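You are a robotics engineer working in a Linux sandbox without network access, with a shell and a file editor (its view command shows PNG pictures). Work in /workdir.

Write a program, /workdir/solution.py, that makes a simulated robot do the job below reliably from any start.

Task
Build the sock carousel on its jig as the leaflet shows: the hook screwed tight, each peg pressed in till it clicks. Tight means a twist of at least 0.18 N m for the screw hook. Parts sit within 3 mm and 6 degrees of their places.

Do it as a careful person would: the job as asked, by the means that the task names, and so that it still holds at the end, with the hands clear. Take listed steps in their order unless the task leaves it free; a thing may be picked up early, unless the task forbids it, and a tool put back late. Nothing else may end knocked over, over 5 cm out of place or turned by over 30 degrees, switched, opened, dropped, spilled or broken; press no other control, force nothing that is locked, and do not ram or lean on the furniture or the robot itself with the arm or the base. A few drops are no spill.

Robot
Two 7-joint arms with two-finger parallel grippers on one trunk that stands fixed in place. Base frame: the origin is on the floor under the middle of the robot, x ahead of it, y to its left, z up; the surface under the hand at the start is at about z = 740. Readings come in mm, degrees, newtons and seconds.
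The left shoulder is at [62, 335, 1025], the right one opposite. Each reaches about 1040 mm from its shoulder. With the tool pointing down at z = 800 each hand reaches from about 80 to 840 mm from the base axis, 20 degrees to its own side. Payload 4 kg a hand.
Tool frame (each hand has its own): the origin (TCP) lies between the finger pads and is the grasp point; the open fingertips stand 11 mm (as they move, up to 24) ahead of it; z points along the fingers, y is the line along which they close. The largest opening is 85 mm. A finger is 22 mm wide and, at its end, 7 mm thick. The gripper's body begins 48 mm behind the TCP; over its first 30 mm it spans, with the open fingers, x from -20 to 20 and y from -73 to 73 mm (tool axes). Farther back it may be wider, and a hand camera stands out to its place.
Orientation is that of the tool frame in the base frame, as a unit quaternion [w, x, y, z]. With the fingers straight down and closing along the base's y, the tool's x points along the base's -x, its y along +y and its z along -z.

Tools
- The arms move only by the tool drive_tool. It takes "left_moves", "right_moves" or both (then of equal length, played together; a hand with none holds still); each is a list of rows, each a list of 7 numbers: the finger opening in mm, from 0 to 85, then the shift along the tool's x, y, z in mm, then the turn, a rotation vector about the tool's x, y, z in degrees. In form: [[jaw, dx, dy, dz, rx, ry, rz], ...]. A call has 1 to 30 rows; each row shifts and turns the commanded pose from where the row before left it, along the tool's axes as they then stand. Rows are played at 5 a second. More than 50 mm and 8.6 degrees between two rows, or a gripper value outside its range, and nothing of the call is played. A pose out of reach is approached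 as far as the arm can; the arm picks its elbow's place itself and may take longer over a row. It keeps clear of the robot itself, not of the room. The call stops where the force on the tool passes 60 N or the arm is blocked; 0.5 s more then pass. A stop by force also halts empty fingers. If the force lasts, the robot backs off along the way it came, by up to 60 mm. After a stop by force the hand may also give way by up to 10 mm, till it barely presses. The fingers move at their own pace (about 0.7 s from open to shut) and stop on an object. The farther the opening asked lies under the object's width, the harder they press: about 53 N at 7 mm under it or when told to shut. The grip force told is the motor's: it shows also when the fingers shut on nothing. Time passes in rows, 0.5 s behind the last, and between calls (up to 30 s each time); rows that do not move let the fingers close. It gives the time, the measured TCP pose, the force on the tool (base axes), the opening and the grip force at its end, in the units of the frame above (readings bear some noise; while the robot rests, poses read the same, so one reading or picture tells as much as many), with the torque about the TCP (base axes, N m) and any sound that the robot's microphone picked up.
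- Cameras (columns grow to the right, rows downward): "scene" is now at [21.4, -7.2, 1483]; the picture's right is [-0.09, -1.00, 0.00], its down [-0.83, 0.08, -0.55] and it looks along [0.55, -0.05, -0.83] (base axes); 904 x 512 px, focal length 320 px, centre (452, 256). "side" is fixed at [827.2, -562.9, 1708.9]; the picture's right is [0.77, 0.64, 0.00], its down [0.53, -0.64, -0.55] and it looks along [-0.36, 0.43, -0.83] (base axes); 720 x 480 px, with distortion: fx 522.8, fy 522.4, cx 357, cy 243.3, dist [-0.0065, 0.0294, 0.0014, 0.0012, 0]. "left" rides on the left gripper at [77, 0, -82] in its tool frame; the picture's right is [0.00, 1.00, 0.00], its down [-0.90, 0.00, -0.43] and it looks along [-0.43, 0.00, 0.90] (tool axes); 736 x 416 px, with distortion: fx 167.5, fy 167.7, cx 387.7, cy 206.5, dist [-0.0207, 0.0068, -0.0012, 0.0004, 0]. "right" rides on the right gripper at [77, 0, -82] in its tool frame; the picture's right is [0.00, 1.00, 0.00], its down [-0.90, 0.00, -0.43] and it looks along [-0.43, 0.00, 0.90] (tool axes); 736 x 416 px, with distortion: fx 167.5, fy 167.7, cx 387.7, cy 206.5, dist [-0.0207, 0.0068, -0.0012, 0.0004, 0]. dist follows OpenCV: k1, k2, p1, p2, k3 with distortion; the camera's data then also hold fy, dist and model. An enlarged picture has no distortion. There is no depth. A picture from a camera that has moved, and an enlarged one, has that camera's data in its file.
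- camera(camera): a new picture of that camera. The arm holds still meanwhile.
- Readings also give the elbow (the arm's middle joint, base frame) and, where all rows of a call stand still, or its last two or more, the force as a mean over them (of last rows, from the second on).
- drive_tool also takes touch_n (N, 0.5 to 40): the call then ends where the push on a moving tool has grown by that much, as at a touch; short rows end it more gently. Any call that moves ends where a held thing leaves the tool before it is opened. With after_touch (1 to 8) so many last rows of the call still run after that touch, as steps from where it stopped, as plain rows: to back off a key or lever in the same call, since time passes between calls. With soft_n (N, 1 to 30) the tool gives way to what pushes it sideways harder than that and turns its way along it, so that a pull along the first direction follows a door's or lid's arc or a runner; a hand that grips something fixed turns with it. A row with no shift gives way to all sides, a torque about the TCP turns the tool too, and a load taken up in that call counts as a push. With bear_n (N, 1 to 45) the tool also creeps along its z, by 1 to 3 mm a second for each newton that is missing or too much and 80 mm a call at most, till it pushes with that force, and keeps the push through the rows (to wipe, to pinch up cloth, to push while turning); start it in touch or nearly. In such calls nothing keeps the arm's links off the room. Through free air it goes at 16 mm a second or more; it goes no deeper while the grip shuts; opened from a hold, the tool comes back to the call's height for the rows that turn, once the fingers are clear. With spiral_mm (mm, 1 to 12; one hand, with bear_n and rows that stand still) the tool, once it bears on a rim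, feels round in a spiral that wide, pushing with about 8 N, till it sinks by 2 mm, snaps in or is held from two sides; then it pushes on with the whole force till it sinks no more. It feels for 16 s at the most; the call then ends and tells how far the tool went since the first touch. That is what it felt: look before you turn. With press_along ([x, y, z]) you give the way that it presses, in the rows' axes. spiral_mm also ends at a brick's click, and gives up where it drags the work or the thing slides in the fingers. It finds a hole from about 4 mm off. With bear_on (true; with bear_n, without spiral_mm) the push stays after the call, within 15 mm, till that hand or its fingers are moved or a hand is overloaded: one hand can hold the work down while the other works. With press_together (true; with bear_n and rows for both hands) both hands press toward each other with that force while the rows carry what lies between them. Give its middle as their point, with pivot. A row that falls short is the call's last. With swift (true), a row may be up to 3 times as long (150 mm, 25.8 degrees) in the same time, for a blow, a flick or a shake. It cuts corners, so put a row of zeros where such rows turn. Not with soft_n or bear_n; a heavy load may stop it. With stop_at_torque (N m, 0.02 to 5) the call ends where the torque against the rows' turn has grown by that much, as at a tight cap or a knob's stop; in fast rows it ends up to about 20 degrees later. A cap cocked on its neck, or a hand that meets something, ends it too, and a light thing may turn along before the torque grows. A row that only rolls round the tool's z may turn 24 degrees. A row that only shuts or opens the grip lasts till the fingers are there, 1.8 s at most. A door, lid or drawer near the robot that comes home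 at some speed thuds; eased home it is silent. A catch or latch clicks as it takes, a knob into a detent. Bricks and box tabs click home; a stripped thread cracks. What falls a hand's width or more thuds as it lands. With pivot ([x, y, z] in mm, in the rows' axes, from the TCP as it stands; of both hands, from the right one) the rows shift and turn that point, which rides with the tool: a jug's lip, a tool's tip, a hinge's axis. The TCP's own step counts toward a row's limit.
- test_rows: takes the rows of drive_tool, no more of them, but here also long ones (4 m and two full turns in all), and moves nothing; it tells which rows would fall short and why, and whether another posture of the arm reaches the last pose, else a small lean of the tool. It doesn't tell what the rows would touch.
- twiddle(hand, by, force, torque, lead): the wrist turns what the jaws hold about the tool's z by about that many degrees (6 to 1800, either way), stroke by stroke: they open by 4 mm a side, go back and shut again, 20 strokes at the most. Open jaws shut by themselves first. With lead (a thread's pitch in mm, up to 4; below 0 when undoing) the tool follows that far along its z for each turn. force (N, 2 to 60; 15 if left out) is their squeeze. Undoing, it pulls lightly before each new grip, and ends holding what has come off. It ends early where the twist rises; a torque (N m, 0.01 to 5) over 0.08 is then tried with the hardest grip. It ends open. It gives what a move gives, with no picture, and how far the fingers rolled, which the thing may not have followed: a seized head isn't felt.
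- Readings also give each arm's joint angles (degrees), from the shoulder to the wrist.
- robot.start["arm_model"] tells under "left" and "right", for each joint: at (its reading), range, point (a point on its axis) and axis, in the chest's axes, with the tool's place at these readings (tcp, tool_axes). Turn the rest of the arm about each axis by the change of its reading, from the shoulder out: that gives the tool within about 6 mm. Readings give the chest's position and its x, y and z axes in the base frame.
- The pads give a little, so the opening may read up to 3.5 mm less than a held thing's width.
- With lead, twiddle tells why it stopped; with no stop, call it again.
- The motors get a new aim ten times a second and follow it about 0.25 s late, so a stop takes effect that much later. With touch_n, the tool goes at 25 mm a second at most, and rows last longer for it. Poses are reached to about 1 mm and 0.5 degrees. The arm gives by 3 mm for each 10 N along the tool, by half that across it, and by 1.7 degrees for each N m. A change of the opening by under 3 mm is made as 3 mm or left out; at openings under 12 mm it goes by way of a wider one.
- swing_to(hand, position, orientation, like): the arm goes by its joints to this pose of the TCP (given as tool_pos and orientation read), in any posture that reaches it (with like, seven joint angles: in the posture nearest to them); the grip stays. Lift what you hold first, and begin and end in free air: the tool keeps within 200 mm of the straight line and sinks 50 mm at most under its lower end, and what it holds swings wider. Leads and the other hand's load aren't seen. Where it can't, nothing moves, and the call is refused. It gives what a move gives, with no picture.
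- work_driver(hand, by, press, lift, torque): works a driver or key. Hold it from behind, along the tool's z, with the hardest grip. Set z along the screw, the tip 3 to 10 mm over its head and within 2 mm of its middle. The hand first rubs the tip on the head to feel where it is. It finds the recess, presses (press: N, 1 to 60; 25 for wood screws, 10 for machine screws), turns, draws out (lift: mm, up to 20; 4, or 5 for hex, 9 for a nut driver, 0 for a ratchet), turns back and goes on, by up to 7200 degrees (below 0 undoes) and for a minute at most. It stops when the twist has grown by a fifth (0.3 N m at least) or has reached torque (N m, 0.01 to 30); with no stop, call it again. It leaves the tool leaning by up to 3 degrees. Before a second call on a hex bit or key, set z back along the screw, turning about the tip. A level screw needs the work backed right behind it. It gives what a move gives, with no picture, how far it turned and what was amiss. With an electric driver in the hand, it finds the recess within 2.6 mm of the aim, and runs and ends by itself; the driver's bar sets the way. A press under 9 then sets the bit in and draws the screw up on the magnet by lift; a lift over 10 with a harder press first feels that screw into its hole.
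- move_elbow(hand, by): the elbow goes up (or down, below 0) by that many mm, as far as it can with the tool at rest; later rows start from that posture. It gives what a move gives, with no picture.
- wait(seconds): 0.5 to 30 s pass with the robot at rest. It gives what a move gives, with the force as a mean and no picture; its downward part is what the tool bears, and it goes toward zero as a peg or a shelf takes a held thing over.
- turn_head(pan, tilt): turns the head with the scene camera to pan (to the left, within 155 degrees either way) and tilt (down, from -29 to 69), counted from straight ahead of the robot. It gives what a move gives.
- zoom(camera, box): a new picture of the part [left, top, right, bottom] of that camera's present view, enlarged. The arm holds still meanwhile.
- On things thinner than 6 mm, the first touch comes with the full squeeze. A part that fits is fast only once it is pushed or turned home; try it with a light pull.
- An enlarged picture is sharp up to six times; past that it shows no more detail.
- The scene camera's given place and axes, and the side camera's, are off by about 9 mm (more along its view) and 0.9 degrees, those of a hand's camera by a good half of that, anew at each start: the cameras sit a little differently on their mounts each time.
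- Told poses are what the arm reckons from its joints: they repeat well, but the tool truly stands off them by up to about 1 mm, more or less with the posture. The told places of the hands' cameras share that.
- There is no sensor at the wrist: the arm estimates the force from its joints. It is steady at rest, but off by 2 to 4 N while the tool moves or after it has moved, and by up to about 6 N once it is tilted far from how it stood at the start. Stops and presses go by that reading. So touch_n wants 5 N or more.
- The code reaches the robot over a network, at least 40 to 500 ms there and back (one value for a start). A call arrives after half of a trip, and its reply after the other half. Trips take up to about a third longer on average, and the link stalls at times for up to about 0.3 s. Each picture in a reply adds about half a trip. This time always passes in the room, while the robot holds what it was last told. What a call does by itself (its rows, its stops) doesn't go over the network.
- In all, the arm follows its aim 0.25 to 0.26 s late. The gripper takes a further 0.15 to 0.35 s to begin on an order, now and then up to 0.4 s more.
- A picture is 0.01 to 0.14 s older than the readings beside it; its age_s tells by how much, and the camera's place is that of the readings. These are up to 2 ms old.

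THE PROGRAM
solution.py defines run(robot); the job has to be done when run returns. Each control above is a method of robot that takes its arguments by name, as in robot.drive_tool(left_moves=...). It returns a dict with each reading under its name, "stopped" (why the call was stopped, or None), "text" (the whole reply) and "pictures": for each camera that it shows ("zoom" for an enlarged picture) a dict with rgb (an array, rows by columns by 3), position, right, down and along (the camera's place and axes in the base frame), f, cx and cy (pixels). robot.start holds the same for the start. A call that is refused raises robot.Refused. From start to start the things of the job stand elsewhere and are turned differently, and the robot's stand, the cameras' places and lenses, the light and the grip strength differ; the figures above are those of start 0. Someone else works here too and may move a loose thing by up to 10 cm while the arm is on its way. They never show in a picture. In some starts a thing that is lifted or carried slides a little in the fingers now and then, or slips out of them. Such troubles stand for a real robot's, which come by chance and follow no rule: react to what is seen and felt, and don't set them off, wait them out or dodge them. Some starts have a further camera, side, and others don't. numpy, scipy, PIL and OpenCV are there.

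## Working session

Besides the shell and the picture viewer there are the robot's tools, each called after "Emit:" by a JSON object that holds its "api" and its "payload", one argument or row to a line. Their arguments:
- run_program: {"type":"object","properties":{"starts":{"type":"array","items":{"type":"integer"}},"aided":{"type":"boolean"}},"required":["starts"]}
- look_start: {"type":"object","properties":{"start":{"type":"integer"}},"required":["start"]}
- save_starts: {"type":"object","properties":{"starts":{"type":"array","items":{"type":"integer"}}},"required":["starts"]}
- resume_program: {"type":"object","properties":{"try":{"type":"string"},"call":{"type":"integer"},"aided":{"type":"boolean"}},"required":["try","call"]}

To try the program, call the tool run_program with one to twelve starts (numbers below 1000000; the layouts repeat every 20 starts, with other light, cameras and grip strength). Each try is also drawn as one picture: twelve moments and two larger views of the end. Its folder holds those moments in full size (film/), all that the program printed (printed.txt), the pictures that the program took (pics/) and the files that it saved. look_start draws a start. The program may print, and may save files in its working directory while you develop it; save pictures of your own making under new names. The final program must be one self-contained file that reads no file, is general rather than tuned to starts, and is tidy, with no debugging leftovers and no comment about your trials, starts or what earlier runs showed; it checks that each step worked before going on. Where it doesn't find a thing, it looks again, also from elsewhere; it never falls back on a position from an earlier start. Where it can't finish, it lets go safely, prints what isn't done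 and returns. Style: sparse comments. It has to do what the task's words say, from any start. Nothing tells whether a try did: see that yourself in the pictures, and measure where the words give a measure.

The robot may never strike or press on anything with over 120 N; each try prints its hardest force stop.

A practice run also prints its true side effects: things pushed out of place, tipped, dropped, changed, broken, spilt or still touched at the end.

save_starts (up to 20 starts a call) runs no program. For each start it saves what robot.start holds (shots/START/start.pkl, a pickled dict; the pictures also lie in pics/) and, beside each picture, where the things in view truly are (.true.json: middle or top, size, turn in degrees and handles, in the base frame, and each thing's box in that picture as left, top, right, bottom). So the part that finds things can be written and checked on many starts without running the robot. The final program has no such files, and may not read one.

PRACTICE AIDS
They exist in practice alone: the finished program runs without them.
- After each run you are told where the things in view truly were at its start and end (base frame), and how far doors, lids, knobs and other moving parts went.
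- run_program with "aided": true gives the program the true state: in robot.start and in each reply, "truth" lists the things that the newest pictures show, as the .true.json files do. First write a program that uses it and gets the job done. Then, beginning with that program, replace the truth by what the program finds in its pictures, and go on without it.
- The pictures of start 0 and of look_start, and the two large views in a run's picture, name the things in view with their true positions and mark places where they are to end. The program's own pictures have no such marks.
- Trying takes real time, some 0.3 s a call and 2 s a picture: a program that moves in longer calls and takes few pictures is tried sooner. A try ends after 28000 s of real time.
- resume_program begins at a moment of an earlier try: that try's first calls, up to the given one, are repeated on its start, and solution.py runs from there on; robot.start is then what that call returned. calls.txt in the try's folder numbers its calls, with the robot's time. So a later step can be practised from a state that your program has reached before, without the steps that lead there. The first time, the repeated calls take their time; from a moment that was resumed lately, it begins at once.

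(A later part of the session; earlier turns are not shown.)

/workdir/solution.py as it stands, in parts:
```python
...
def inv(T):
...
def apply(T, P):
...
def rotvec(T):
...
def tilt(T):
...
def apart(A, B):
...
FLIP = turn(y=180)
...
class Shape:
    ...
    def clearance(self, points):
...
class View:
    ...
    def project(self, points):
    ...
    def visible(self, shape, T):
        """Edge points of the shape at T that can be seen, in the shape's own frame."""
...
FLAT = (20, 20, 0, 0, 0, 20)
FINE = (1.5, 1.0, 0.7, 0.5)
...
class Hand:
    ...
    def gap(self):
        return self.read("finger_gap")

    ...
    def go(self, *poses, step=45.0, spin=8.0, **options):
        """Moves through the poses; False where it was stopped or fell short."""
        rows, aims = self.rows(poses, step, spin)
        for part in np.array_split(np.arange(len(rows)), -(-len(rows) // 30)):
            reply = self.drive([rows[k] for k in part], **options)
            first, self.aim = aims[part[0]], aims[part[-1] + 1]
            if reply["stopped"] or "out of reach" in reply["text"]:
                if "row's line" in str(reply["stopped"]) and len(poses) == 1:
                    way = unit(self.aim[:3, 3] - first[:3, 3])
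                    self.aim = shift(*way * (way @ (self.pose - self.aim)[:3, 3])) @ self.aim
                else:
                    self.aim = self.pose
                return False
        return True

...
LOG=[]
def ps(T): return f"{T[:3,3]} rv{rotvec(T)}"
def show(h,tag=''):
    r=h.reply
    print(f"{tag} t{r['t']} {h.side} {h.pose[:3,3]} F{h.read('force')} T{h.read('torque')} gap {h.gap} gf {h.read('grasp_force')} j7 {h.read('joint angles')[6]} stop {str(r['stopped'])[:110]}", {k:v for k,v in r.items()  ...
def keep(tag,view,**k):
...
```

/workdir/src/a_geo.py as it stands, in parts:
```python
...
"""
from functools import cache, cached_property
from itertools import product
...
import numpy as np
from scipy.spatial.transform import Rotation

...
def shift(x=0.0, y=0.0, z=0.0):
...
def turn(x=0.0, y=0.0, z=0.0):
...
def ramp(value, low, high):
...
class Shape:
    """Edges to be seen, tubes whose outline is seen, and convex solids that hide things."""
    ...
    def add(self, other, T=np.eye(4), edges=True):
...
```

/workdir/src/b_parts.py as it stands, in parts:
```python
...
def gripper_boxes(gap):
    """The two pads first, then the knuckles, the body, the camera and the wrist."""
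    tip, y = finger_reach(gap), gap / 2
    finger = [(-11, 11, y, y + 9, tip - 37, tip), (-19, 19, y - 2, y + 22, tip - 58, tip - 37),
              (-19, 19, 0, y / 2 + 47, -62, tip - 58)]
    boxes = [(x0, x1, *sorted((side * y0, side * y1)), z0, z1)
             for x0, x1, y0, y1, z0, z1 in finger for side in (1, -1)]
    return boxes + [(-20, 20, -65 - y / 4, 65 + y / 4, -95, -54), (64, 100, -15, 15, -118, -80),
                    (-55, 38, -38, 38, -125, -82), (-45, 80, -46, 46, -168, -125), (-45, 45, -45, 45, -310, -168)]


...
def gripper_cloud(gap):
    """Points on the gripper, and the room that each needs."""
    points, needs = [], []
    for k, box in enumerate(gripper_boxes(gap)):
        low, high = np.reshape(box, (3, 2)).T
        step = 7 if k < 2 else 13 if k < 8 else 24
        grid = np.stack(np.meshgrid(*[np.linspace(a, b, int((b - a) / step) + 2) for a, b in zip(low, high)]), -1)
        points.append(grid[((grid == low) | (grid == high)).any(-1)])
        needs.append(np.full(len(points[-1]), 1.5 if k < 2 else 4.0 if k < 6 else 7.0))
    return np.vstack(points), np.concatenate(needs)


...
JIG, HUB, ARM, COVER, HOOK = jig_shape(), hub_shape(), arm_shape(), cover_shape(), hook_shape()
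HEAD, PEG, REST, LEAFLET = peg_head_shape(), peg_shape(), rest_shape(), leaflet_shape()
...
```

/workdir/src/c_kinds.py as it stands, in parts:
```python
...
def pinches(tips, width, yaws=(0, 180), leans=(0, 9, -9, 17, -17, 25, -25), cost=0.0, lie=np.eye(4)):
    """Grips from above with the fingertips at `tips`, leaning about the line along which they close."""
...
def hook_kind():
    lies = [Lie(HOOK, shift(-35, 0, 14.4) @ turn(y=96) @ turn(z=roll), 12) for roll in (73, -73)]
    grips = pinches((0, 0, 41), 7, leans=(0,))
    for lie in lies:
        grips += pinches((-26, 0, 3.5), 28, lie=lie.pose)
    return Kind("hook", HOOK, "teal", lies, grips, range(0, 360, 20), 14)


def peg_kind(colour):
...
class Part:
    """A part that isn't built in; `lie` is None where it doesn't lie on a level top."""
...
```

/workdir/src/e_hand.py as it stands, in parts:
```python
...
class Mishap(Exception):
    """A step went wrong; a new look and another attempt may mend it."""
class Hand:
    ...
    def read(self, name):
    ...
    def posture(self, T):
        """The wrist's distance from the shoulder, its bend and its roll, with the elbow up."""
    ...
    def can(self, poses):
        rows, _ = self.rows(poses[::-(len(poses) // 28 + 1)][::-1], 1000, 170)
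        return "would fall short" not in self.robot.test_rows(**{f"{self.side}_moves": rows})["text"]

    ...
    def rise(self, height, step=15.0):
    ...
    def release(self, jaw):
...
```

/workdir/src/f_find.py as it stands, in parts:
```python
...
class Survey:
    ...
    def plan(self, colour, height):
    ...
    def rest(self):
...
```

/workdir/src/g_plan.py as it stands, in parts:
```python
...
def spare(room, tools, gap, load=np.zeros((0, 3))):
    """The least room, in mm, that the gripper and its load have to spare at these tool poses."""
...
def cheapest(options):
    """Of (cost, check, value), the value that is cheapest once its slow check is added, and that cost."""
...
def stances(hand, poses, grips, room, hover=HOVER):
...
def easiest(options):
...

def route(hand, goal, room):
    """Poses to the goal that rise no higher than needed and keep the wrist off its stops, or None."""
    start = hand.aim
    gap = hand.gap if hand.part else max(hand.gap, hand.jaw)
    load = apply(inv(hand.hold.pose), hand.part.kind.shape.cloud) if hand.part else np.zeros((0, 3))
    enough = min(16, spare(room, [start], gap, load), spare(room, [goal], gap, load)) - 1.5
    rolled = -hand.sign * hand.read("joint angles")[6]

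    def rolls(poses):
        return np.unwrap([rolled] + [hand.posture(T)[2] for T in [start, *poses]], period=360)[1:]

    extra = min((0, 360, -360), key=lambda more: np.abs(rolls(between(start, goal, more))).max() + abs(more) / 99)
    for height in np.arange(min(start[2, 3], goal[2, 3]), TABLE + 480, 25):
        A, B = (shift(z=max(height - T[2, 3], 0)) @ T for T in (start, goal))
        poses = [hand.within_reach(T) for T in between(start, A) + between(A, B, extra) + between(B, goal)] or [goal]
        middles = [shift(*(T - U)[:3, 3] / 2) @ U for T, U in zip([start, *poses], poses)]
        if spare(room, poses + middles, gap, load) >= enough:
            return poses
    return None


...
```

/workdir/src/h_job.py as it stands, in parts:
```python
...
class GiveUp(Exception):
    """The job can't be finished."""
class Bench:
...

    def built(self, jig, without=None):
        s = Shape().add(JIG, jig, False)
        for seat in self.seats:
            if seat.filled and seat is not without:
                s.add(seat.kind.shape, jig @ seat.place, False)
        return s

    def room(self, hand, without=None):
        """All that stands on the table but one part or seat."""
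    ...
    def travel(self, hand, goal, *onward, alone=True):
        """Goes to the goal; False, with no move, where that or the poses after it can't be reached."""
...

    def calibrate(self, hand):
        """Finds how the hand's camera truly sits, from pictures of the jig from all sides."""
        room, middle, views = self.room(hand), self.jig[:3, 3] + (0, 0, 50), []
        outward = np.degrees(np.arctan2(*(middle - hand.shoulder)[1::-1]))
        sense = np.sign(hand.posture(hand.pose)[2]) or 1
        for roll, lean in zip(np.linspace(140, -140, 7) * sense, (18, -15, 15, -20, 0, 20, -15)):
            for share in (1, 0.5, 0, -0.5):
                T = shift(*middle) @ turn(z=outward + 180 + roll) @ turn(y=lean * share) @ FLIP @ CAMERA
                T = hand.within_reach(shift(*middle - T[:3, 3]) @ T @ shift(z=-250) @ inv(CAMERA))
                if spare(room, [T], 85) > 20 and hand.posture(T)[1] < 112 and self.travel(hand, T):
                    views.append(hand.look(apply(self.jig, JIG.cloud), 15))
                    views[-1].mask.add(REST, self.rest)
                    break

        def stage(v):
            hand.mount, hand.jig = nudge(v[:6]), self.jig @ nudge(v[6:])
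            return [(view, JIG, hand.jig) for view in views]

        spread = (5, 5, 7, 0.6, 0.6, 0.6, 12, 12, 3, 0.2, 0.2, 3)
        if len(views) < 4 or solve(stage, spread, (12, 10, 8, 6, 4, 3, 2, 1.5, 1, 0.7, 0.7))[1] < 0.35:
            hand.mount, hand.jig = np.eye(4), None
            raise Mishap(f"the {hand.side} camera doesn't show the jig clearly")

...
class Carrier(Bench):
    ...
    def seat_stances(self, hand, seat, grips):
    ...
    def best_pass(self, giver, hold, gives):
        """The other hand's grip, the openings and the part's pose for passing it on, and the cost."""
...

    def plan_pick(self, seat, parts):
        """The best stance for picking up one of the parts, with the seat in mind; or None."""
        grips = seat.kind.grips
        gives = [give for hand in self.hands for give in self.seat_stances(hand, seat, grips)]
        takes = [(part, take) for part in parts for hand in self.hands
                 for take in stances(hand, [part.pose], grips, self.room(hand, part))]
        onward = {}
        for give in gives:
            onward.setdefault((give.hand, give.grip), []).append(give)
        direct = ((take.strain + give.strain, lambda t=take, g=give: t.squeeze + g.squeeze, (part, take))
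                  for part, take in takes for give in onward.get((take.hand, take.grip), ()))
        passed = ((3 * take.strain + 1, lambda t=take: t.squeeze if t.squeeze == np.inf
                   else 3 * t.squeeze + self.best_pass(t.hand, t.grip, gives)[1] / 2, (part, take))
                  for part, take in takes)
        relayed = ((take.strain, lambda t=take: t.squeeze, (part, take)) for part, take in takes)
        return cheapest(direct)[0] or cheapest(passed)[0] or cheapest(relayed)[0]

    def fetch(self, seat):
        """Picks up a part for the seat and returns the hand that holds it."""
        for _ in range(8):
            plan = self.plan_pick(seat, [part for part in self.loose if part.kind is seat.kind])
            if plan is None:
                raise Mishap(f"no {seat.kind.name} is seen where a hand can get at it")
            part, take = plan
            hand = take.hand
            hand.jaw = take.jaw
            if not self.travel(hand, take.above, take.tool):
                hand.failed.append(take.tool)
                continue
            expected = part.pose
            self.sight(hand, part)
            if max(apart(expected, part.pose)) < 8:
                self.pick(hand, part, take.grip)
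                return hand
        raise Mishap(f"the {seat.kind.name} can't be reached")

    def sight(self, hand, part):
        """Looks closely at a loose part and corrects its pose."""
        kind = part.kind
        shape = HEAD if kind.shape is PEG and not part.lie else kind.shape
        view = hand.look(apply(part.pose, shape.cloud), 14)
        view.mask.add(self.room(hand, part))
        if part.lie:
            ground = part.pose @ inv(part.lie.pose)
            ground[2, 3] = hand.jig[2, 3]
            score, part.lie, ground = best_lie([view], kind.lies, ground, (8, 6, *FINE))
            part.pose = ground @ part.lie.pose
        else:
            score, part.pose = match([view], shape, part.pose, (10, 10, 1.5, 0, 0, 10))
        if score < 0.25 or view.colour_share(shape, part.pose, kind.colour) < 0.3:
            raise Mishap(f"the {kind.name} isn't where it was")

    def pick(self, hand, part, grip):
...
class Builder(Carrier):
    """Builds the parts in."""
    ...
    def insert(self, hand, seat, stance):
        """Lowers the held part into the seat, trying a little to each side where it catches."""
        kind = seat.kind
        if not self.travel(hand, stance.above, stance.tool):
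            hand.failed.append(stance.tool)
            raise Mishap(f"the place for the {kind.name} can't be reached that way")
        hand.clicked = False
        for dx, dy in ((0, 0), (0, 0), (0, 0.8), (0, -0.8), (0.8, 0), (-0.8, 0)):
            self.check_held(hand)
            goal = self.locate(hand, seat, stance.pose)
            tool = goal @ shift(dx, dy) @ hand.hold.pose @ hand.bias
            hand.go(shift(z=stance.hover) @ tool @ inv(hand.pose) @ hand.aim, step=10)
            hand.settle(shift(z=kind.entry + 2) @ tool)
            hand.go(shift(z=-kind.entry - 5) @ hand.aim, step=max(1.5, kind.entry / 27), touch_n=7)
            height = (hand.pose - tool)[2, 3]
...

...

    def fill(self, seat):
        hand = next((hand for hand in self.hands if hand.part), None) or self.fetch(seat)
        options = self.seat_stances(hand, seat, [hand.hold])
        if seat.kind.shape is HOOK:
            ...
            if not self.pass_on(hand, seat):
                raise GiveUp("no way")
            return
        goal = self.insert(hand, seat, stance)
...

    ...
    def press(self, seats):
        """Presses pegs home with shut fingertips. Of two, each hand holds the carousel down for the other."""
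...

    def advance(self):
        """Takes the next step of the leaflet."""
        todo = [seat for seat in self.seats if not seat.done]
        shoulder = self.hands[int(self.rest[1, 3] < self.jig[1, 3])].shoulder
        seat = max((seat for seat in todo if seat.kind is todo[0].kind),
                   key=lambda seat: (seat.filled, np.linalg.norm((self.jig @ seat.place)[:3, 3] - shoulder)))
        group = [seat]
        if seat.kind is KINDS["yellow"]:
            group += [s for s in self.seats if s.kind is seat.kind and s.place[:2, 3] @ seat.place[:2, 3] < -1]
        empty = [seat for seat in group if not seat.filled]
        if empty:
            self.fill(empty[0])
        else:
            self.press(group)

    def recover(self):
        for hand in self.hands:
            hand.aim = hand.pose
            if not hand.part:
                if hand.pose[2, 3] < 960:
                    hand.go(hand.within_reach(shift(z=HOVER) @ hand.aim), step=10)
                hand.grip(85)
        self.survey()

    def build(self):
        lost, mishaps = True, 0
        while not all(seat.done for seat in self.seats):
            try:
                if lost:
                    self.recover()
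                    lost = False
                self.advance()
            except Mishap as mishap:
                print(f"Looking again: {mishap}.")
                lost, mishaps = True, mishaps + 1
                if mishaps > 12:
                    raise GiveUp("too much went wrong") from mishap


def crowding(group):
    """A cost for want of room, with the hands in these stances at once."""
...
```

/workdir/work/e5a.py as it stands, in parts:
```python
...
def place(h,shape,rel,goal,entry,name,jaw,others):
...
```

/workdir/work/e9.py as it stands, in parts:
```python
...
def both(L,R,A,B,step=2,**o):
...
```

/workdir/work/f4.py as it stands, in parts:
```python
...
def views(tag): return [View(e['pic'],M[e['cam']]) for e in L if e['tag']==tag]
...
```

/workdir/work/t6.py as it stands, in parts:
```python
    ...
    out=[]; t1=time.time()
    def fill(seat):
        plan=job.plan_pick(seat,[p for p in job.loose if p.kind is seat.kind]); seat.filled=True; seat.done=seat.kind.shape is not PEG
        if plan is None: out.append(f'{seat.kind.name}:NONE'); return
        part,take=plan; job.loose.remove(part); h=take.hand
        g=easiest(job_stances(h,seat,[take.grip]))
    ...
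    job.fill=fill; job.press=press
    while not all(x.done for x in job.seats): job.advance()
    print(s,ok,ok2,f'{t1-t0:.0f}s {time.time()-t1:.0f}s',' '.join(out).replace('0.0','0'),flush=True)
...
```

View /workdir/work/m0.png

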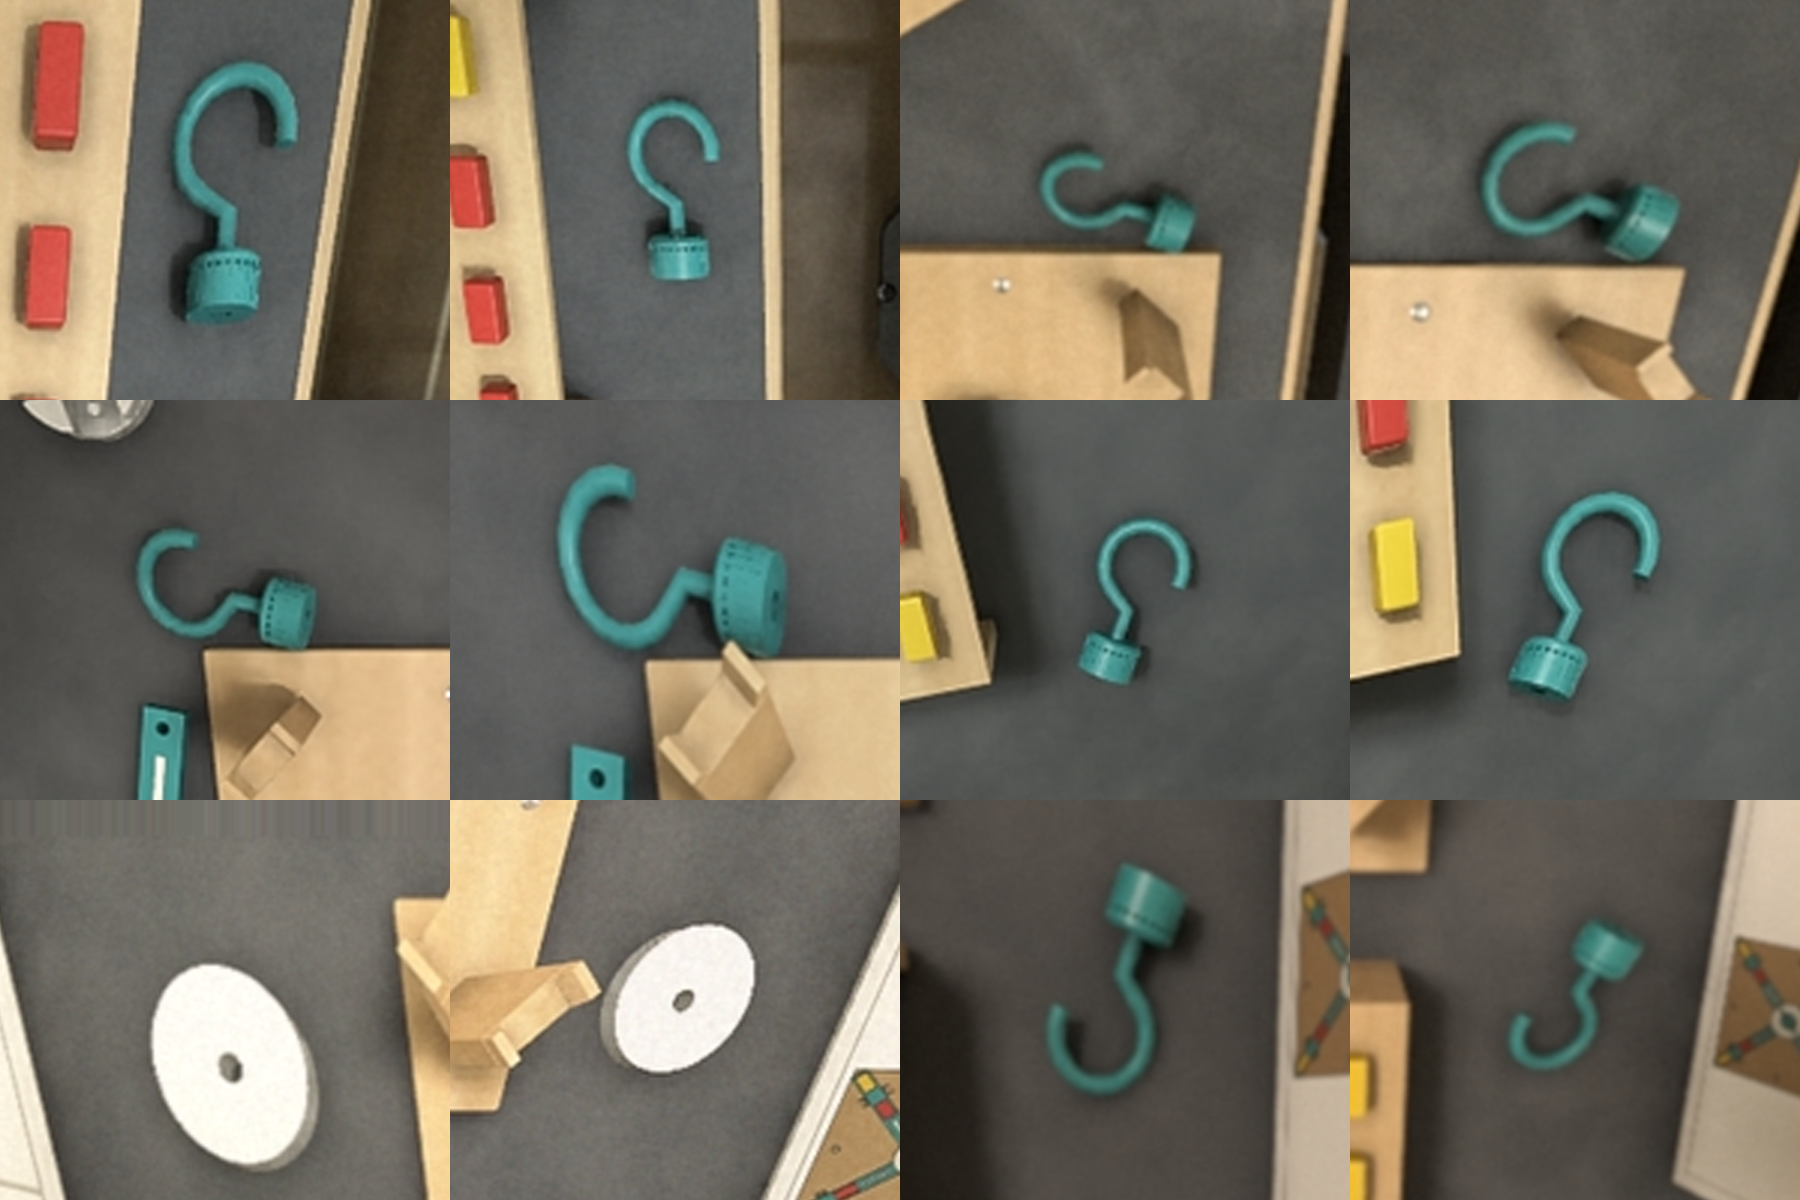

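```bash
cd /workdir && python - <<'EOF'
p='src/c_kinds.py'; s=open(p).read()
s=s.replace('''        grips += pinches((-26, 0, 3.5), 28, lie=lie.pose)
''','''        grips += pinches((-26, 0, 3.5), 28, lie=lie.pose)
    for roll in range(3, 360, 10):
        grips += pinches((9.6, 0, 4.5), 19, (90, 270), (0,), 1.0, turn(y=90) @ turn(z=roll))
''')
open(p,'w').write(s)
p='src/h_job.py'; s=open(p).read()
a=s.index('    def plan_pick'); b=s.index('    def fetch')
s=s[:a]+'''    def plan_pick(self, seat):
        """The part to pick up for the seat and the stance for it, leaving suitable parts for its like; or None."""
        grips = seat.kind.grips
        parts = [part for part in self.loose if part.kind is seat.kind]
        seats = [seat] + [s for s in self.seats if s.kind is seat.kind and not s.filled and s is not seat]
        takes = [[take for hand in self.hands for take in stances(hand, [part.pose], grips, self.room(hand, part))]
                 for part in parts]
        gives = [[give for hand in self.hands for give in self.seat_stances(hand, s, grips)]
                 for s in seats[:max(len(parts), 1)]]
        costs = [[min(direct(mine, ends)[1], 12) for mine in takes] for ends in gives]
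        first = linear_sum_assignment(costs)[1][0] if parts else None
        for k in sorted(range(len(parts)), key=lambda k: k != first):
            take = direct(takes[k], gives[0])[0] or self.indirect(takes[k], gives[0])
            if take:
                return parts[k], take
        return None

    def indirect(self, takes, gives):
        """The best pick for passing the part to the other hand, or else for setting it down elsewhere."""
        def passing(take):
            return take.squeeze + (take.squeeze < np.inf and self.best_pass(take.hand, take.grip, gives)[1] / 4)
        return cheapest((take.strain + 0.25, partial(passing, take), take) for take in takes)[0] or easiest(takes)

'''+s[b:]
s=s.replace("self.plan_pick(seat, [part for part in self.loose if part.kind is seat.kind])","self.plan_pick(seat)")
open(p,'w').write(s)
p='src/g_plan.py'; s=open(p).read()
s=s.replace('''def route(hand''','''def direct(takes, gives):
    """The best of the stances for picking up that also serves for setting down, and the cost of both."""
    onward = {}
    for give in gives:
        onward.setdefault((give.hand, give.grip), []).append(give)
    return cheapest((take.strain + give.strain, lambda t=take, g=give: t.squeeze + g.squeeze, take)
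                    for take in takes for give in onward.get((take.hand, take.grip), ()))


def route(hand''')
open(p,'w').write(s)
p='src/a_geo.py'; s=open(p).read()
s=s.replace('cache, cached_property','cache, cached_property, partial').replace('from scipy.spatial','from scipy.optimize import linear_sum_assignment\nfrom scipy.spatial')
open(p,'w').write(s)
p='work/t6.py'; s=open(p).read()
s=s.replace("job.plan_pick(seat,[p for p in job.loose if p.kind is seat.kind]);","job.plan_pick(seat);")
s=s.replace("        if plan is None: out","        if plan is None and seat.kind.name=='cover':\n            part=[p for p in job.loose if p.kind is seat.kind][0]\n            for h in job.hands:\n                for st in stances(h,[part.pose],seat.kind.grips,job.room(h,part)): print(h.side,st.tool[:3,2],st.tool[:3,0],round(st.strain,1),[round(spare(r_,[shift(z=3)@st.tool],j_),1) for j_ in (58,66) for r_ in (Shape().add(LEAFLET,job.leaflet),job.built(job.jig))])\n        if plan is None: out")
open(p,'w').write(s)
EOF
python work/t6.py 3 6 11 12 14 17 18 19 | sed 's/np.float64//g'
```

```text
3 True True 10s 3s hub:l0.2+0.2 arm:r0.2+0.2^9 arm:l0+0 arm:r0.3+0.1 arm:l0+0 cov:r0.2+0.2^9 hoo:r0>pass1.0@-272,865 red:r0+0 red:r0+0 red:r0+0 red:l0+0 yel:l0.1+0 yel:r0+0 yel:r0+0 yel:r0+0
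6 True True 10s 3s hub:r0.2+0.2^9 arm:l0+0 arm:l0.3+0 arm:l0+0 arm:l0.4+0.2^9 cov:r0+0 hoo:l0.8>pass1.0@-134,858 red:l0+0 red:r0+0 red:r0+0 red:r0+0 yel:l0.2+0.2^9 yel:r0+0 yel:r0+0 yel:r0+0
11 True True 11s 5s hub:r0.3+0.2^9 arm:l0+0 arm:l0.2+0.2^9 arm:l0+0 arm:r2.0+1.9^25 cov:r0+0 hoo:r0>pass1.0@-272,865 red:r0+0 red:r0+0 red:r0+0 red:r0+0 yel:r0.2+0.2^9 yel:r0+0 yel:r0+0 yel:r0+0
12 True True 8s 3s hub:l0+0 arm:l0+0 arm:r0.6+0.5^9 arm:l0+0 arm:l1.7+0.2^9 cov:l0.6+0.2^9 hoo:l0>pass1.0@-228,865 red:l0+0 red:r0+0 red:l0+0 red:l0+0 yel:l0+0 yel:r0+0 yel:r0+0 yel:l0+0
14 True True 10s 3s hub:r0+0 arm:l0+0 arm:l0+0 arm:l0+0 arm:l0+0 cov:l0.3+0.2^9 hoo:r0.6>pass1.0@-266,858 red:l0+0 red:r0+0 red:r0+0 red:r0+0 yel:l0.2+0 yel:r0+0 yel:r0+0 yel:r0+0
17 True True 10s 4s hub:l0+0 arm:l0+0 arm:r0.3+0 arm:r0+0 arm:l1.6+0 cov:r0+0 hoo:l2.4>pass1.6@266,858 red:r0+0 red:r0+0 red:r0+0 red:r0.1+0 yel:r0+0 yel:r0+0.2 yel:r0+0 yel:r0+0
left [ 0.42  0.   -0.91] [-0.91 -0.   -0.42] 2.2 [(3.5), (-13.7), (5.3), (-13.7)]
left [ 0.4   0.15 -0.91] [-0.85 -0.31 -0.42] 3.0 [(3.5), (-11.3), (5.3), (-11.3)]
left [ 0.21 -0.36 -0.91] [ 0.46 -0.78  0.42] 2.2 [(3.5), (-12.5), (5.3), (-12.5)]
left [ 0.22 -0.19 -0.96] [ 0.74 -0.61  0.29] 2.4 [(3.5), (-10.0), (5.4), (-10.0)]
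left [ 0.33 -0.27 -0.91] [ 0.7  -0.58  0.42] 1.6 [(3.5), (-12.1), (5.3), (-12.1)]
left [ 0.28 -0.1  -0.96] [ 0.9  -0.32  0.29] 2.1 [(3.5), (-13.1), (5.4), (-13.1)]
left [ 0.4  -0.14 -0.91] [ 0.85 -0.31  0.42] 1.6 [(3.5), (-13.9), (5.3), (-13.9)]
left [ 0.42  0.   -0.91] [0.91 0.   0.42] 1.7 [(3.5), (-11.5), (5.3), (-11.5)]
left [ 0.4   0.15 -0.91] [0.85 0.31 0.42] 3.0 [(3.5), (-8.9), (5.3), (-8.9)]
left [ 0.21 -0.36 -0.91] [-0.46  0.78 -0.42] 2.4 [(3.5), (-12.5), (5.3), (-12.5)]
left [ 0.22 -0.19 -0.96] [-0.74  0.61 -0.29] 3.2 [(3.5), (-10.0), (5.4), (-10.0)]
left [ 0.33 -0.27 -0.91] [-0.7   0.58 -0.42] 2.3 [(3.5), (-12.1), (5.3), (-12.1)]
right [ 0.42  0.   -0.91] [-0.91 -0.   -0.42] 2.5 [(3.5), (-13.7), (5.3), (-13.7)]
right [ 0.32  0.27 -0.91] [-0.69 -0.59 -0.42] 2.5 [(3.5), (-10.2), (5.3), (-10.2)]
right [ 0.21  0.37 -0.91] [-0.45 -0.79 -0.42] 2.9 [(3.5), (-11.7), (5.3), (-11.7)]
right [ 0.42  0.   -0.91] [0.91 0.   0.42] 2.0 [(3.5), (-11.5), (5.3), (-11.5)]
right [ 0.4   0.15 -0.91] [0.85 0.31 0.42] 1.6 [(3.5), (-8.9), (5.3), (-8.9)]
right [ 0.32  0.27 -0.91] [0.69 0.59 0.42] 1.7 [(3.5), (-13.9), (5.3), (-13.9)]
right [ 0.21  0.37 -0.91] [0.45 0.79 0.42] 2.7 [(3.5), (-11.7), (5.3), (-11.7)]
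18 True True 9s 6s hub:r0.2+0.3^9 arm:l0+0 arm:l0+0.2 arm:l0+0 arm:l0.9+0.2^9 cover:NONE hoo:r0.2>pass1.2@-73,868 red:l2.1+0.2^9 red:r0>RELAY red:l2.7+0.7^17 red:r0+0 yel:l2.7+1.6^25 yel:r0+0 yel:r0>RELAY yel:r0>RELAY P0.9
19 True True 10s 2s hub:r0+0 arm:l0+0 arm:l0+0 arm:r0+0 arm:l0+0 cov:l0+0 hoo:r1.0>pass1.0@-266,862 red:r0+0 red:r0+0 red:r0+0 red:r0+0 yel:r0.2+0.2^9 yel:r0+0 yel:r0+0 yel:r0+0
```

```bash
cd /workdir && python - <<'EOF'
p='src/b_parts.py'; s=open(p).read()
s=s.replace("(-20, 20, -76, 76, -95, -54), (64, 100, -15, 15, -118, -80), (-55, 38, -38, 38, -125, -82),\n                    (-45, 80","(-20, 20, -65 - y / 4, 65 + y / 4, -95, -54), (64, 100, -15, 15, -118, -80),\n                    (-55, 38, -38, 38, -125, -82), (-45, 80")
s=s.replace("4.0 if k < 6 else 8.0","4.0 if k < 6 else 7.0")
open(p,'w').write(s)

p='src/h_job.py'; s=open(p).read()
a=s.index('    def plan_pick'); b=s.index('    def sight')
s=s[:a]+'''    def takes(self, part, more=Shape()):
        return [take for hand in self.hands
                for take in stances(hand, [part.pose], part.kind.grips, self.room(hand, part).add(more))]

    def gives(self, seat):
        return [give for hand in self.hands for give in self.seat_stances(hand, seat, seat.kind.grips)]

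    def plan_pick(self, seat):
        """The part to pick up for the seat and the stance for it, leaving suitable parts for its like."""
        parts = [part for part in self.loose if part.kind is seat.kind]
        seats = [seat] + [s for s in self.seats if s.kind is seat.kind and not s.filled and s is not seat]
        takes, gives = [self.takes(part) for part in parts], [self.gives(s) for s in seats[:len(parts)]]
        costs = [[min(direct(mine, ends)[1], 12) for mine in takes] for ends in gives]
        first = linear_sum_assignment(costs)[1][0] if parts else None
        for k in sorted(range(len(parts)), key=lambda k: k != first):
            take = direct(takes[k], gives[0])[0] or self.indirect(takes[k], gives[0])
            if take:
                return parts[k], take
        raise Mishap(f"no {seat.kind.name} is seen where a hand can get at it")

    def indirect(self, takes, gives):
        """The best pick for passing the part to the other hand, or else for setting it down elsewhere."""
        def passing(take):
            return take.squeeze + (take.squeeze < np.inf and self.best_pass(take.hand, take.grip, gives)[1] / 4)
        return cheapest((take.strain + 0.25, partial(passing, take), take) for take in takes)[0] or easiest(takes)

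    def fetch(self, plan):
        """Picks up the part that plan() names, planning anew if it lies otherwise than thought."""
        for _ in range(8):
            part, take = plan()
            if take is None:
                break
            hand, expected = take.hand, part.pose
            hand.jaw = take.jaw
            if not self.travel(hand, take.above, take.tool):
                hand.failed.append(take.tool)
                continue
            self.sight(hand, part)
            if max(apart(expected, part.pose)) < 8:
                self.pick(hand, part, take.grip)
                return hand
        raise Mishap(f"the {part.kind.name} can't be reached")

    def set_down(self, hand):
        """Lays the held part on a free spot of the table, within reach of both hands if there is one."""
        part, room = hand.part, self.room(hand)
        spots = np.array([apply(self.jig @ turn(z=-45), (x, y, 8)) for x in range(-40, 160, 45)
                          for y in range(-450, 451, 45)])
        needed = np.ptp(part.kind.shape.cloud, axis=0).max() / 2 + 35
        free = room.clearance(spots, needed + 40) - needed
        options = []
        for (x, y, _), width in zip(spots[free > 0], free[free > 0]):
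            far = max(np.hypot(*(h.shoulder[:2] - (x, y))) for h in self.hands)
            for lie, yaw in product(part.kind.lies, range(0, 360, 30)):
                pose = shift(x, y, hand.jig[2, 3]) @ turn(z=yaw) @ lie.pose
                for stance in stances(hand, [pose], [hand.hold], room):
                    cost = stance.strain + 4 * ramp(far, 600, 850) - width / 40
                    options.append((cost, lambda s=stance: s.squeeze, (stance, lie)))
        found, _ = cheapest(options)
        if found is None or not self.travel(hand, found[0].above, found[0].tool):
            raise GiveUp(f"there is no way to set the {part.kind.name} down")
        stance, part.lie = found
        hand.go(shift(z=-3) @ stance.tool @ hand.bias, step=4, touch_n=6)
        hand.release(stance.jaw)
        part.pose = stance.pose
        self.loose.append(part)
        hand.rise(HOVER)

    def make_way(self):
        """Moves parts that the carousel's arms would hem in while they can still be reached."""
        arms = Shape()
        for seat in self.seats:
            if seat.kind.shape is ARM and not seat.filled:
                arms.add(ARM, self.jig @ seat.place, False)
        for part in [part for part in self.loose if part.lie and arms.solids]:
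            if not easiest(self.takes(part, arms)) and easiest(self.takes(part)):
                self.set_down(self.fetch(lambda: (part, easiest(self.takes(part)))))

'''+s[b:]
s=s.replace('''        hand = next((hand for hand in self.hands if hand.part), None) or self.fetch(seat)
''','''        hand = next((hand for hand in self.hands if hand.part), None) or self.fetch(partial(self.plan_pick, seat))
''')
s=s.replace('''                raise GiveUp("no way")
''','''                self.set_down(hand)
''')
a=s.index('    def advance'); b=s.index('    def recover')
s=s[:a]+'''    def advance(self):
        """Takes the next step of the leaflet, the seats farthest from the pegs' hand first."""
        kind = next(seat.kind for seat in self.seats if not seat.done)
        shoulder = self.hands[int(self.rest[1, 3] < self.jig[1, 3])].shoulder
        todo = sorted((seat for seat in self.seats if seat.kind is kind and not seat.done),
                      key=lambda seat: -np.linalg.norm((self.jig @ seat.place)[:3, 3] - shoulder))
        empty = [seat for seat in todo if not seat.filled]
        if kind.shape is not PEG:
            self.fill((empty or todo)[0])
        elif empty:
            self.fill(self.peg_seat(todo, empty))
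        elif kind is KINDS["red"]:
            self.press(todo[:1])
        else:
            alike = [seat for seat in self.seats if seat.kind is kind]
            self.press([todo[0], min(alike, key=lambda seat: seat.place[:2, 3] @ todo[0].place[:2, 3])])

    def peg_seat(self, todo, empty):
        """The slot to fill next. A peg for a far slot goes by way of a near one, where the other hand takes it."""
        def cost(seat, parts):
            return direct([take for part in parts for take in self.takes(part)], self.gives(seat))[1]

        held = next((hand for hand in self.hands if hand.part), None)
        if held:
            return next((seat for seat in empty if easiest(self.seat_stances(held, seat, [held.hold]))), empty[0])
        far = empty[0]
        straight = cost(far, [part for part in self.loose if part.kind is far.kind])
        if straight < 3:
            return far
        for near in todo[:todo.index(far):-1]:
            part = Part(near.kind, self.jig @ near.place)
            was, near.filled = near.filled, False
            if cost(far, [part]) < straight - 1:
                if not was:
                    return near
                self.loose.append(part)
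                return far
            near.filled = was
        return far

'''+s[b:]
s=s.replace('''                    self.recover()
                    lost = False
''','''                    self.recover()
                    lost = False
                    if not any(hand.part for hand in self.hands):
                        self.make_way()
''')
s=s.replace("hand.go(shift(z=-kind.entry - 5) @ hand.aim, step=max(1.5, kind.entry / 27), touch_n=7)","hand.go(shift(z=-kind.entry - (3 if kind.shape is PEG else 5)) @ hand.aim,\n                    step=max(1.5, kind.entry / 27), touch_n=7)")
open(p,'w').write(s)
p='work/t6.py'; s=open(p).read()
a=s.index("        plan=job.plan_pick"); b=s.index("        part,take=plan")
s=s[:a]+"        try: plan=job.plan_pick(seat)\n        except Mishap: plan=None\n        seat.filled=True; seat.done=seat.kind.shape is not PEG\n        if plan is None: out.append(f'{seat.kind.name}:NONE'); return\n"+s[b:]
s=s.replace("    while not all(x.done","    job.fetch=lambda plan:out.append('MOVE '+plan()[0].kind.name+str(round(plan()[1].strain+plan()[1].squeeze,1))); job.set_down=lambda h:0; job.make_way()\n    while not all(x.done")
open(p,'w').write(s)
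EOF
cat > work/dbg2.py <<'EOF'


# ======== development only
import pickle, time, traceback
np.set_printoptions(precision=2, suppress=True, linewidth=200)
VIEWS, FITS = [], []
def ps(T): return f"{T[:3,3]} rv{rotvec(T)}"
def dump(): pickle.dump(dict(views=VIEWS, fits=FITS), open('log2.pkl', 'wb'))
NCALL = [0]
def _wrap():
    global fit
    z0, d0, f0 = Hand.zoom, Hand.drive, fit
    def zoom(self, middle, share):
        v = z0(self, middle, share); v.n = len(VIEWS)
        VIEWS.append(dict(png=cv2.imencode('.jpg', v.rgb, [1, 97])[1], f=v.f, centre=v.centre, told=v.told, pose=v.pose, solids=v.mask.solids, corners=v.mask.corners, side=self.side, gap=self.gap, call=NCALL[0], truth=LAST.get('truth')))
        return v
    def drive(self, rows, **o):
        r = d0(self, rows, **o)
        if r['stopped'] or r.get('heard') or 'out of reach' in r['text']:
            print(f"      [{NCALL[0]}] t{r['t']} {self.side} {self.pose[:3,3]} F{self.read('force')} gap {self.gap} heard {r.get('heard')} {'OUT OF REACH' if 'out of reach' in r['text'] else ''} {str(r['stopped'])[:170]}")
        return r
    def fit2(views, shape, T, spread=FLAT, reaches=FINE):
        T2, s = f0(views, shape, T, spread, reaches)
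        who = [f.name for f in traceback.extract_stack()[-5:-1]]
        v = views[0]
        if not {'lying', 'refine'} & set(who):
            VIEWS[v.n].update(solids=v.mask.solids, corners=v.mask.corners)
            _, p, _ = v.visible(shape, T2)
            who = [w for w in who if w not in ('match', 'best_lie', '<listcomp>', '<genexpr>')][-1]
            FITS.append(dict(view=v.n, who=who, T0=T, T=T2, share=s, px=v.project(apply(T2, p)).astype(np.float32)))
            print(f"    v{v.n} {who} {ps(inv(T) @ T2)} {s:.2f}")
        return T2, s
    Hand.zoom, Hand.drive, fit = zoom, drive, fit2
    def traced(cls, name, after=None):
        f = getattr(cls, name)
        def g(self, *a, **k):
            tag = ' '.join(x.side if isinstance(x, Hand) else x.kind.name + (f'#{self.seats.index(x)}' if isinstance(x, Seat) else '') if hasattr(x, 'kind') else '' for x in a)
            print(f"[{NCALL[0]}] t{LAST.get('t')} {name} {tag}")
            r = f(self, *a, **k)
            if after: after(self, r, *a)
            return r
        setattr(cls, name, g)
    traced(Bench, 'survey', lambda j, r: print('   ', [(p.kind.name, p.pose[:3, 3].round().tolist(), round(tilt(p.pose))) for p in j.loose if p.lie or tilt(p.pose) > 5], [p.kind.name[0] for p in j.loose if p.kind.shape is PEG]))
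    traced(Bench, 'calibrate', lambda j, r, h: print('   mount', ps(h.mount), 'jig', ps(inv(j.jig) @ h.jig)))
    traced(Carrier, 'pick', lambda j, r, h, *a: print('    gap', h.read('finger_gap'), 'lean', round(tilt(h.pose @ FLIP)), 'posture', np.round(h.posture(h.pose)), 'j', h.read('joint angles')[5:], 'elbow', h.read('elbow')))
    traced(Builder, 'insert', lambda j, r, h, *a: print('    miss', (h.pose - r @ h.hold.pose @ h.bias)[:3, 3], 'F', h.force, 'posture', np.round(h.posture(h.pose)), 'j', h.read('joint angles')[5:], 'elbow', h.read('elbow')))
    for n in ('pass_on', 'set_down'): traced(Carrier, n)
    traced(Builder, 'screw', lambda j, r, h, *a: print('    elbow', h.read('elbow')))
    traced(Builder, 'press')
    t0 = Builder.twist
    def twist(self, hand, angle, *a, **k):
        r = t0(self, hand, angle, *a, **k)
        if angle > 0: print(f"      twist {angle:.0f} {hand.pose[:3,3]} F{hand.force} Tz {hand.read('torque')[2]} j7 {hand.read('joint angles')[6]} gap {hand.read('finger_gap')} elbow {hand.read('elbow')}")
        return r
    Builder.twist = twist
_wrap()
LAST = {}
class Spy:
    def __init__(self, robot): self._r = robot; self.start = robot.start; self.Refused = robot.Refused
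    def __getattr__(self, name):
        f = getattr(self._r, name)
        def g(**k):
            r = f(**k); NCALL[0] += 1
            LAST.update({x: r[x] for x in ('t', 'truth') if x in r})
            if name == 'test_rows' and 'would fall short' in r['text']: print('      TEST', r['text'][:260].replace('\n', ' '))
            return r
        return g
_run = run
def run(robot):
    t = time.time()
    try: _run(Spy(robot))
    finally: dump(); print(f'real {time.time() - t:.0f}s robot {LAST.get("t")} calls {NCALL[0]} views {len(VIEWS)}')
EOF
cat > work/mk.sh <<'EOF'
#!/bin/bash
cd /workdir; cat src/[a-y]_*.py "$@" > solution.py; python -c "compile(open('solution.py').read(),'s','exec')"; wc -l solution.py
EOF
chmod +x work/mk.sh; work/mk.sh work/dbg2.py; python work/t6.py 2 17 18 | sed 's/np.float64//g'
```

```text
1697 solution.py
2 True True 9s 3s hub:r0+0 arm:l0+0 arm:r0+0 arm:r0+0 arm:l0.2+0.2^9 cov:l0.2+0.2^9 hoo:r0>pass0.7@228,820 red:r0+0 red:l0.2+0.2^9 red:r0.6+0.2^9 red:r1.1+0 yel:r0+0 yel:r0+0 yel:r0+0 yel:r0.2+0.2^9
17 True True 10s 3s hub:l0+0 arm:l0+0 arm:r0.3+0 arm:r0+0 arm:l1.6+0 cov:r0+0 hoo:l2.4>pass1.6@266,858 red:r0+0 red:r0+0 red:r0+0 red:r0.1+0 yel:r0+0 yel:r0+0 yel:r0+0 yel:r0+0.2
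18 True True 9s 6s MOVE cover3.2 hub:r0.2+0.3^9 arm:l0+0 arm:l0+0.2 arm:l0+0 arm:l0.9+0.2^9 cover:NONE hoo:r0.2>pass1.0@-73,871 red:l2.1+0.2^9 red:r0+0 red:l0.2+0.2^9 red:r0+0 red:l0+0 red:r0+0 yel:r0+0 yel:l2.7+1.6^25 yel:r0>RELAY yel:l0+0 yel:r0+0 P0.9
```

```bash
cd /workdir && python - <<'EOF'
p='src/h_job.py'; s=open(p).read()
a=s.index('    def peg_seat'); b=s.index('    def recover')
s=s[:a]+'''    def fill_slot(self, todo, empty):
        """A peg for a slot that is hard to serve goes by way of a near one, where the other hand takes it."""
        def cost(parts, seat):
            return direct([take for part in parts for take in self.takes(part)], self.gives(seat))[1]

        holder = self.holder()
        if holder:
            served = (seat for seat in empty if easiest(self.seat_stances(holder, seat, [holder.hold])))
            return self.fill(next(served, empty[0]))
        far, pegs = empty[0], [part for part in self.loose if part.kind is empty[0].kind]
        straight = cost(pegs, far)
        for near in todo[:todo.index(far):-1] if straight > 3 else ():
            part = Part(near.kind, self.jig @ near.place)
            was, near.filled = near.filled, False
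            if cost([part], far) < straight - 1:
                if was:
                    self.loose.append(part)
                    return self.fill(far, [part])
                if cost(pegs, near) < 3:
                    return self.fill(near)
            near.filled = was
        return self.fill(far)

'''+s[b:]
s=s.replace("self.fill(self.peg_seat(todo, empty))","self.fill_slot(todo, empty)")
s=s.replace('''    def fill(self, seat):
        hand = next((hand for hand in self.hands if hand.part), None) or self.fetch(partial(self.plan_pick, seat))
''','''    def fill(self, seat, parts=None):
        hand = self.holder() or self.fetch(partial(self.plan_pick, seat, parts))
''')
s=s.replace('''    def plan_pick(self, seat):''','''    def plan_pick(self, seat, parts):''').replace("        parts = [part for part in self.loose if part.kind is seat.kind]\n        seats","        parts = parts or [part for part in self.loose if part.kind is seat.kind]\n        seats")
s=s.replace('''    def built(self''','''    def holder(self):
        return next((hand for hand in self.hands if hand.part), None)

    def built(self''')
s=s.replace("if not any(hand.part for hand in self.hands):","if not self.holder():")
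open(p,'w').write(s)
p='work/t6.py'; s=open(p).read()
s=s.replace("def fill(seat):","def fill(seat,parts=None):").replace("job.plan_pick(seat)","job.plan_pick(seat,parts)")
open(p,'w').write(s)
EOF
wc -l src/*; python work/t6.py 18 | sed 's/np.float64//g'; work/mk.sh work/dbg2.py
```

```text
  216 src/a_geo.py
  186 src/b_parts.py
   96 src/c_kinds.py
  183 src/d_view.py
  163 src/e_hand.py
  114 src/f_find.py
  130 src/g_plan.py
  531 src/h_job.py
    9 src/y_run.py
 1628 total
18 True True 9s 4s MOVE cover3.2 hub:r0.2+0.3^9 arm:l0+0 arm:l0+0.2 arm:l0+0 arm:l0.9+0.2^9 cover:NONE hoo:r0.2>pass1.0@-73,871 red:l2.1+0.2^9 red:r0+0 red:l0.2+0.2^9 red:r0+0 red:l0+0 red:r0+0 yel:r0+0 yel:l0.2+0.2^9 yel:r0+0 yel:l0.7+0.7^17 yel:r0+0 yel:l0+0 yel:r0+0 P0.9
1700 solution.py
```

Emit:
{"api": "run_program", "payload": {
  "starts": [0],
  "aided": true
}}

```text
start 0: the program ran to its end; ended at 921 s after 538 calls; force stops 0; side effects: none; picture: runs/022_start0/film.png
truly, at the start (base frame, mm): carousel hub middle [621.0, -120.0, 763.0], turned 48.0 degrees; carousel arm middle [403.0, 220.0, 746.0], turned 57.0 degrees; carousel arm middle [657.0, 194.0, 746.0], turned -67.0 degrees; carousel arm middle [517.0, 270.0, 746.0], turned -108.0 degrees; carousel arm middle [725.0, 437.0, 746.0], turned -78.0 degrees; hub cover middle [487.0, -458.0, 745.0], turned 24.0 degrees; red hanging peg middle [410.0, -183.0, 787.0], turned -87.0 degrees; yellow hanging peg middle [473.0, -229.0, 787.0], turned -87.0 degrees; red hanging peg middle [475.0, -279.0, 787.0], turned -87.0 degrees; yellow hanging peg middle [419.0, -333.0, 787.0], turned -87.0 degrees; red hanging peg middle [413.0, -233.0, 787.0], turned -87.0 degrees; yellow hanging peg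 middle [470.0, -179.0, 787.0], turned -87.0 degrees; red hanging peg middle [416.0, -283.0, 787.0], turned -87.0 degrees; yellow hanging peg middle [478.0, -329.0, 787.0], turned -87.0 degrees; screw hook middle [581.0, -246.0, 751.0], turned 168.0 degrees; peg rest middle [444.0, -256.0, 775.0], turned -87.0 degrees
truly, at the end (base frame, mm): carousel hub middle [513.0, 51.0, 833.0], turned 135.0 degrees; carousel arm middle [403.0, 220.0, 746.0], turned 57.0 degrees; carousel arm middle [657.0, 194.0, 746.0], turned -67.0 degrees; carousel arm middle [517.0, 270.0, 746.0], turned -108.0 degrees; carousel arm middle [725.0, 437.0, 746.0], turned -78.0 degrees; hub cover middle [487.0, -458.0, 745.0], turned 24.0 degrees; red hanging peg middle [410.0, -183.0, 787.0], turned -87.0 degrees; yellow hanging peg middle [473.0, -229.0, 787.0], turned -87.0 degrees; red hanging peg middle [475.0, -279.0, 787.0], turned -87.0 degrees; yellow hanging peg middle [419.0, -333.0, 787.0], turned -87.0 degrees; red hanging peg middle [413.0, -233.0, 787.0], turned -87.0 degrees; yellow hanging peg middle [470.0, -179.0, 787.0], turned -87.0 degrees; red hanging peg middle [416.0, -283.0, 787.0], turned -87.0 degrees; yellow hanging peg middle [478.0, -329.0, 787.0], turned -87.0 degrees; screw hook middle [581.0, -246.0, 751.0], turned 168.0 degrees; peg rest middle [444.0, -256.0, 775.0], turned -87.0 degrees
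, 0), ('arm', [726.0, 438.0, 740.0], 0), ('cover', [487.0, -458.0, 740.0], 0), ('arm', [404.0, 220.0, 740.0], 0), ('hook', [571.0, -287.0, 754.0], 96)] ['y', 'y', 'r', 'r', 'y', 'r', 'y', 'r']
Looking again: no hub is seen where a hand can get at it.
[308] t518.0 survey 
    [('arm', [658.0, 196.0, 740.0], 0), ('arm', [518.0, 272.0, 740.0], 0), ('arm', [726.0, 439.0, 740.0], 0), ('cover', [487.0, -458.0, 740.0], 0), ('arm', [404.0, 221.0, 740.0], 0), ('hook', [571.0, -287.0, 754.0], 96)] ['y', 'y', 'r', 'r', 'y', 'r', 'y', 'r']
Looking again: no hub is seen where a hand can get at it.
[346] t583.2 survey 
    [('arm', [658.0, 196.0, 740.0], 0), ('arm', [518.0, 271.0, 740.0], 0), ('arm', [726.0, 439.0, 740.0], 0), ('arm', [404.0, 221.0, 740.0], 0), ('cover', [486.0, -459.0, 740.0], 0), ('hook', [571.0, -287.0, 754.0], 96)] ['y', 'y', 'r', 'r', 'y', 'r', 'y', 'r']
Looking again: no hub is seen where a hand can get at it.
[384] t645.9 survey 
    [('arm', [658.0, 196.0, 740.0], 0), ('arm', [518.0, 272.0, 740.0], 0), ('arm', [726.0, 439.0, 740.0], 0), ('hook', [571.0, -287.0, 754.0], 96), ('arm', [404.0, 221.0, 740.0], 0), ('cover', [487.0, -459.0, 740.0], 0)] ['y', 'y', 'r', 'r', 'y', 'r', 'y', 'r']
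Looking again: no hub is seen where a hand can get at it.
[422] t711.2 survey 
    [('arm', [658.0, 196.0, 740.0], 0), ('arm', [518.0, 271.0, 740.0], 0), ('arm', [726.0, 438.0, 740.0], 0), ('arm', [404.0, 221.0, 740.0], 0), ('cover', [487.0, -458.0, 740.0], 0), ('hook', [571.0, -286.0, 754.0], 96)] ['y', 'y', 'r', 'r', 'y', 'r', 'y', 'r']
Looking again: no hub is seen where a hand can get at it.
[460] t779.7 survey 
    [('arm', [658.0, 196.0, 740.0], 0), ('arm', [518.0, 272.0, 740.0], 0), ('arm', [726.0, 438.0, 740.0], 0), ('arm', [404.0, 221.0, 740.0], 0), ('cover', [486.0, -458.0, 740.0], 0), ('hook', [571.0, -286.0, 754.0], 96)] ['y', 'y', 'r', 'r', 'y', 'r', 'y', 'r']
Looking again: no hub is seen where a hand can get at it.
[498] t845.7 survey 
    [('arm', [658.0, 196.0, 740.0], 0), ('arm', [518.0, 271.0, 740.0], 0), ('arm', [726.0, 439.0, 740.0], 0), ('cover', [487.0, -458.0, 740.0], 0), ('arm', [404.0, 221.0, 740.0], 0), ('hook', [571.0, -286.0, 754.0], 96)] ['y', 'y', 'r', 'r', 'y', 'r', 'y', 'r']
Looking again: no hub is seen where a hand can get at it.
Stopped: too much went wrong. Not done: hub, arm, arm, arm, arm, cover, hook, red peg, red peg, red peg, red peg, yellow peg, yellow peg, yellow peg, yellow peg
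real 813s robot 920.4 calls 538 views 165
```

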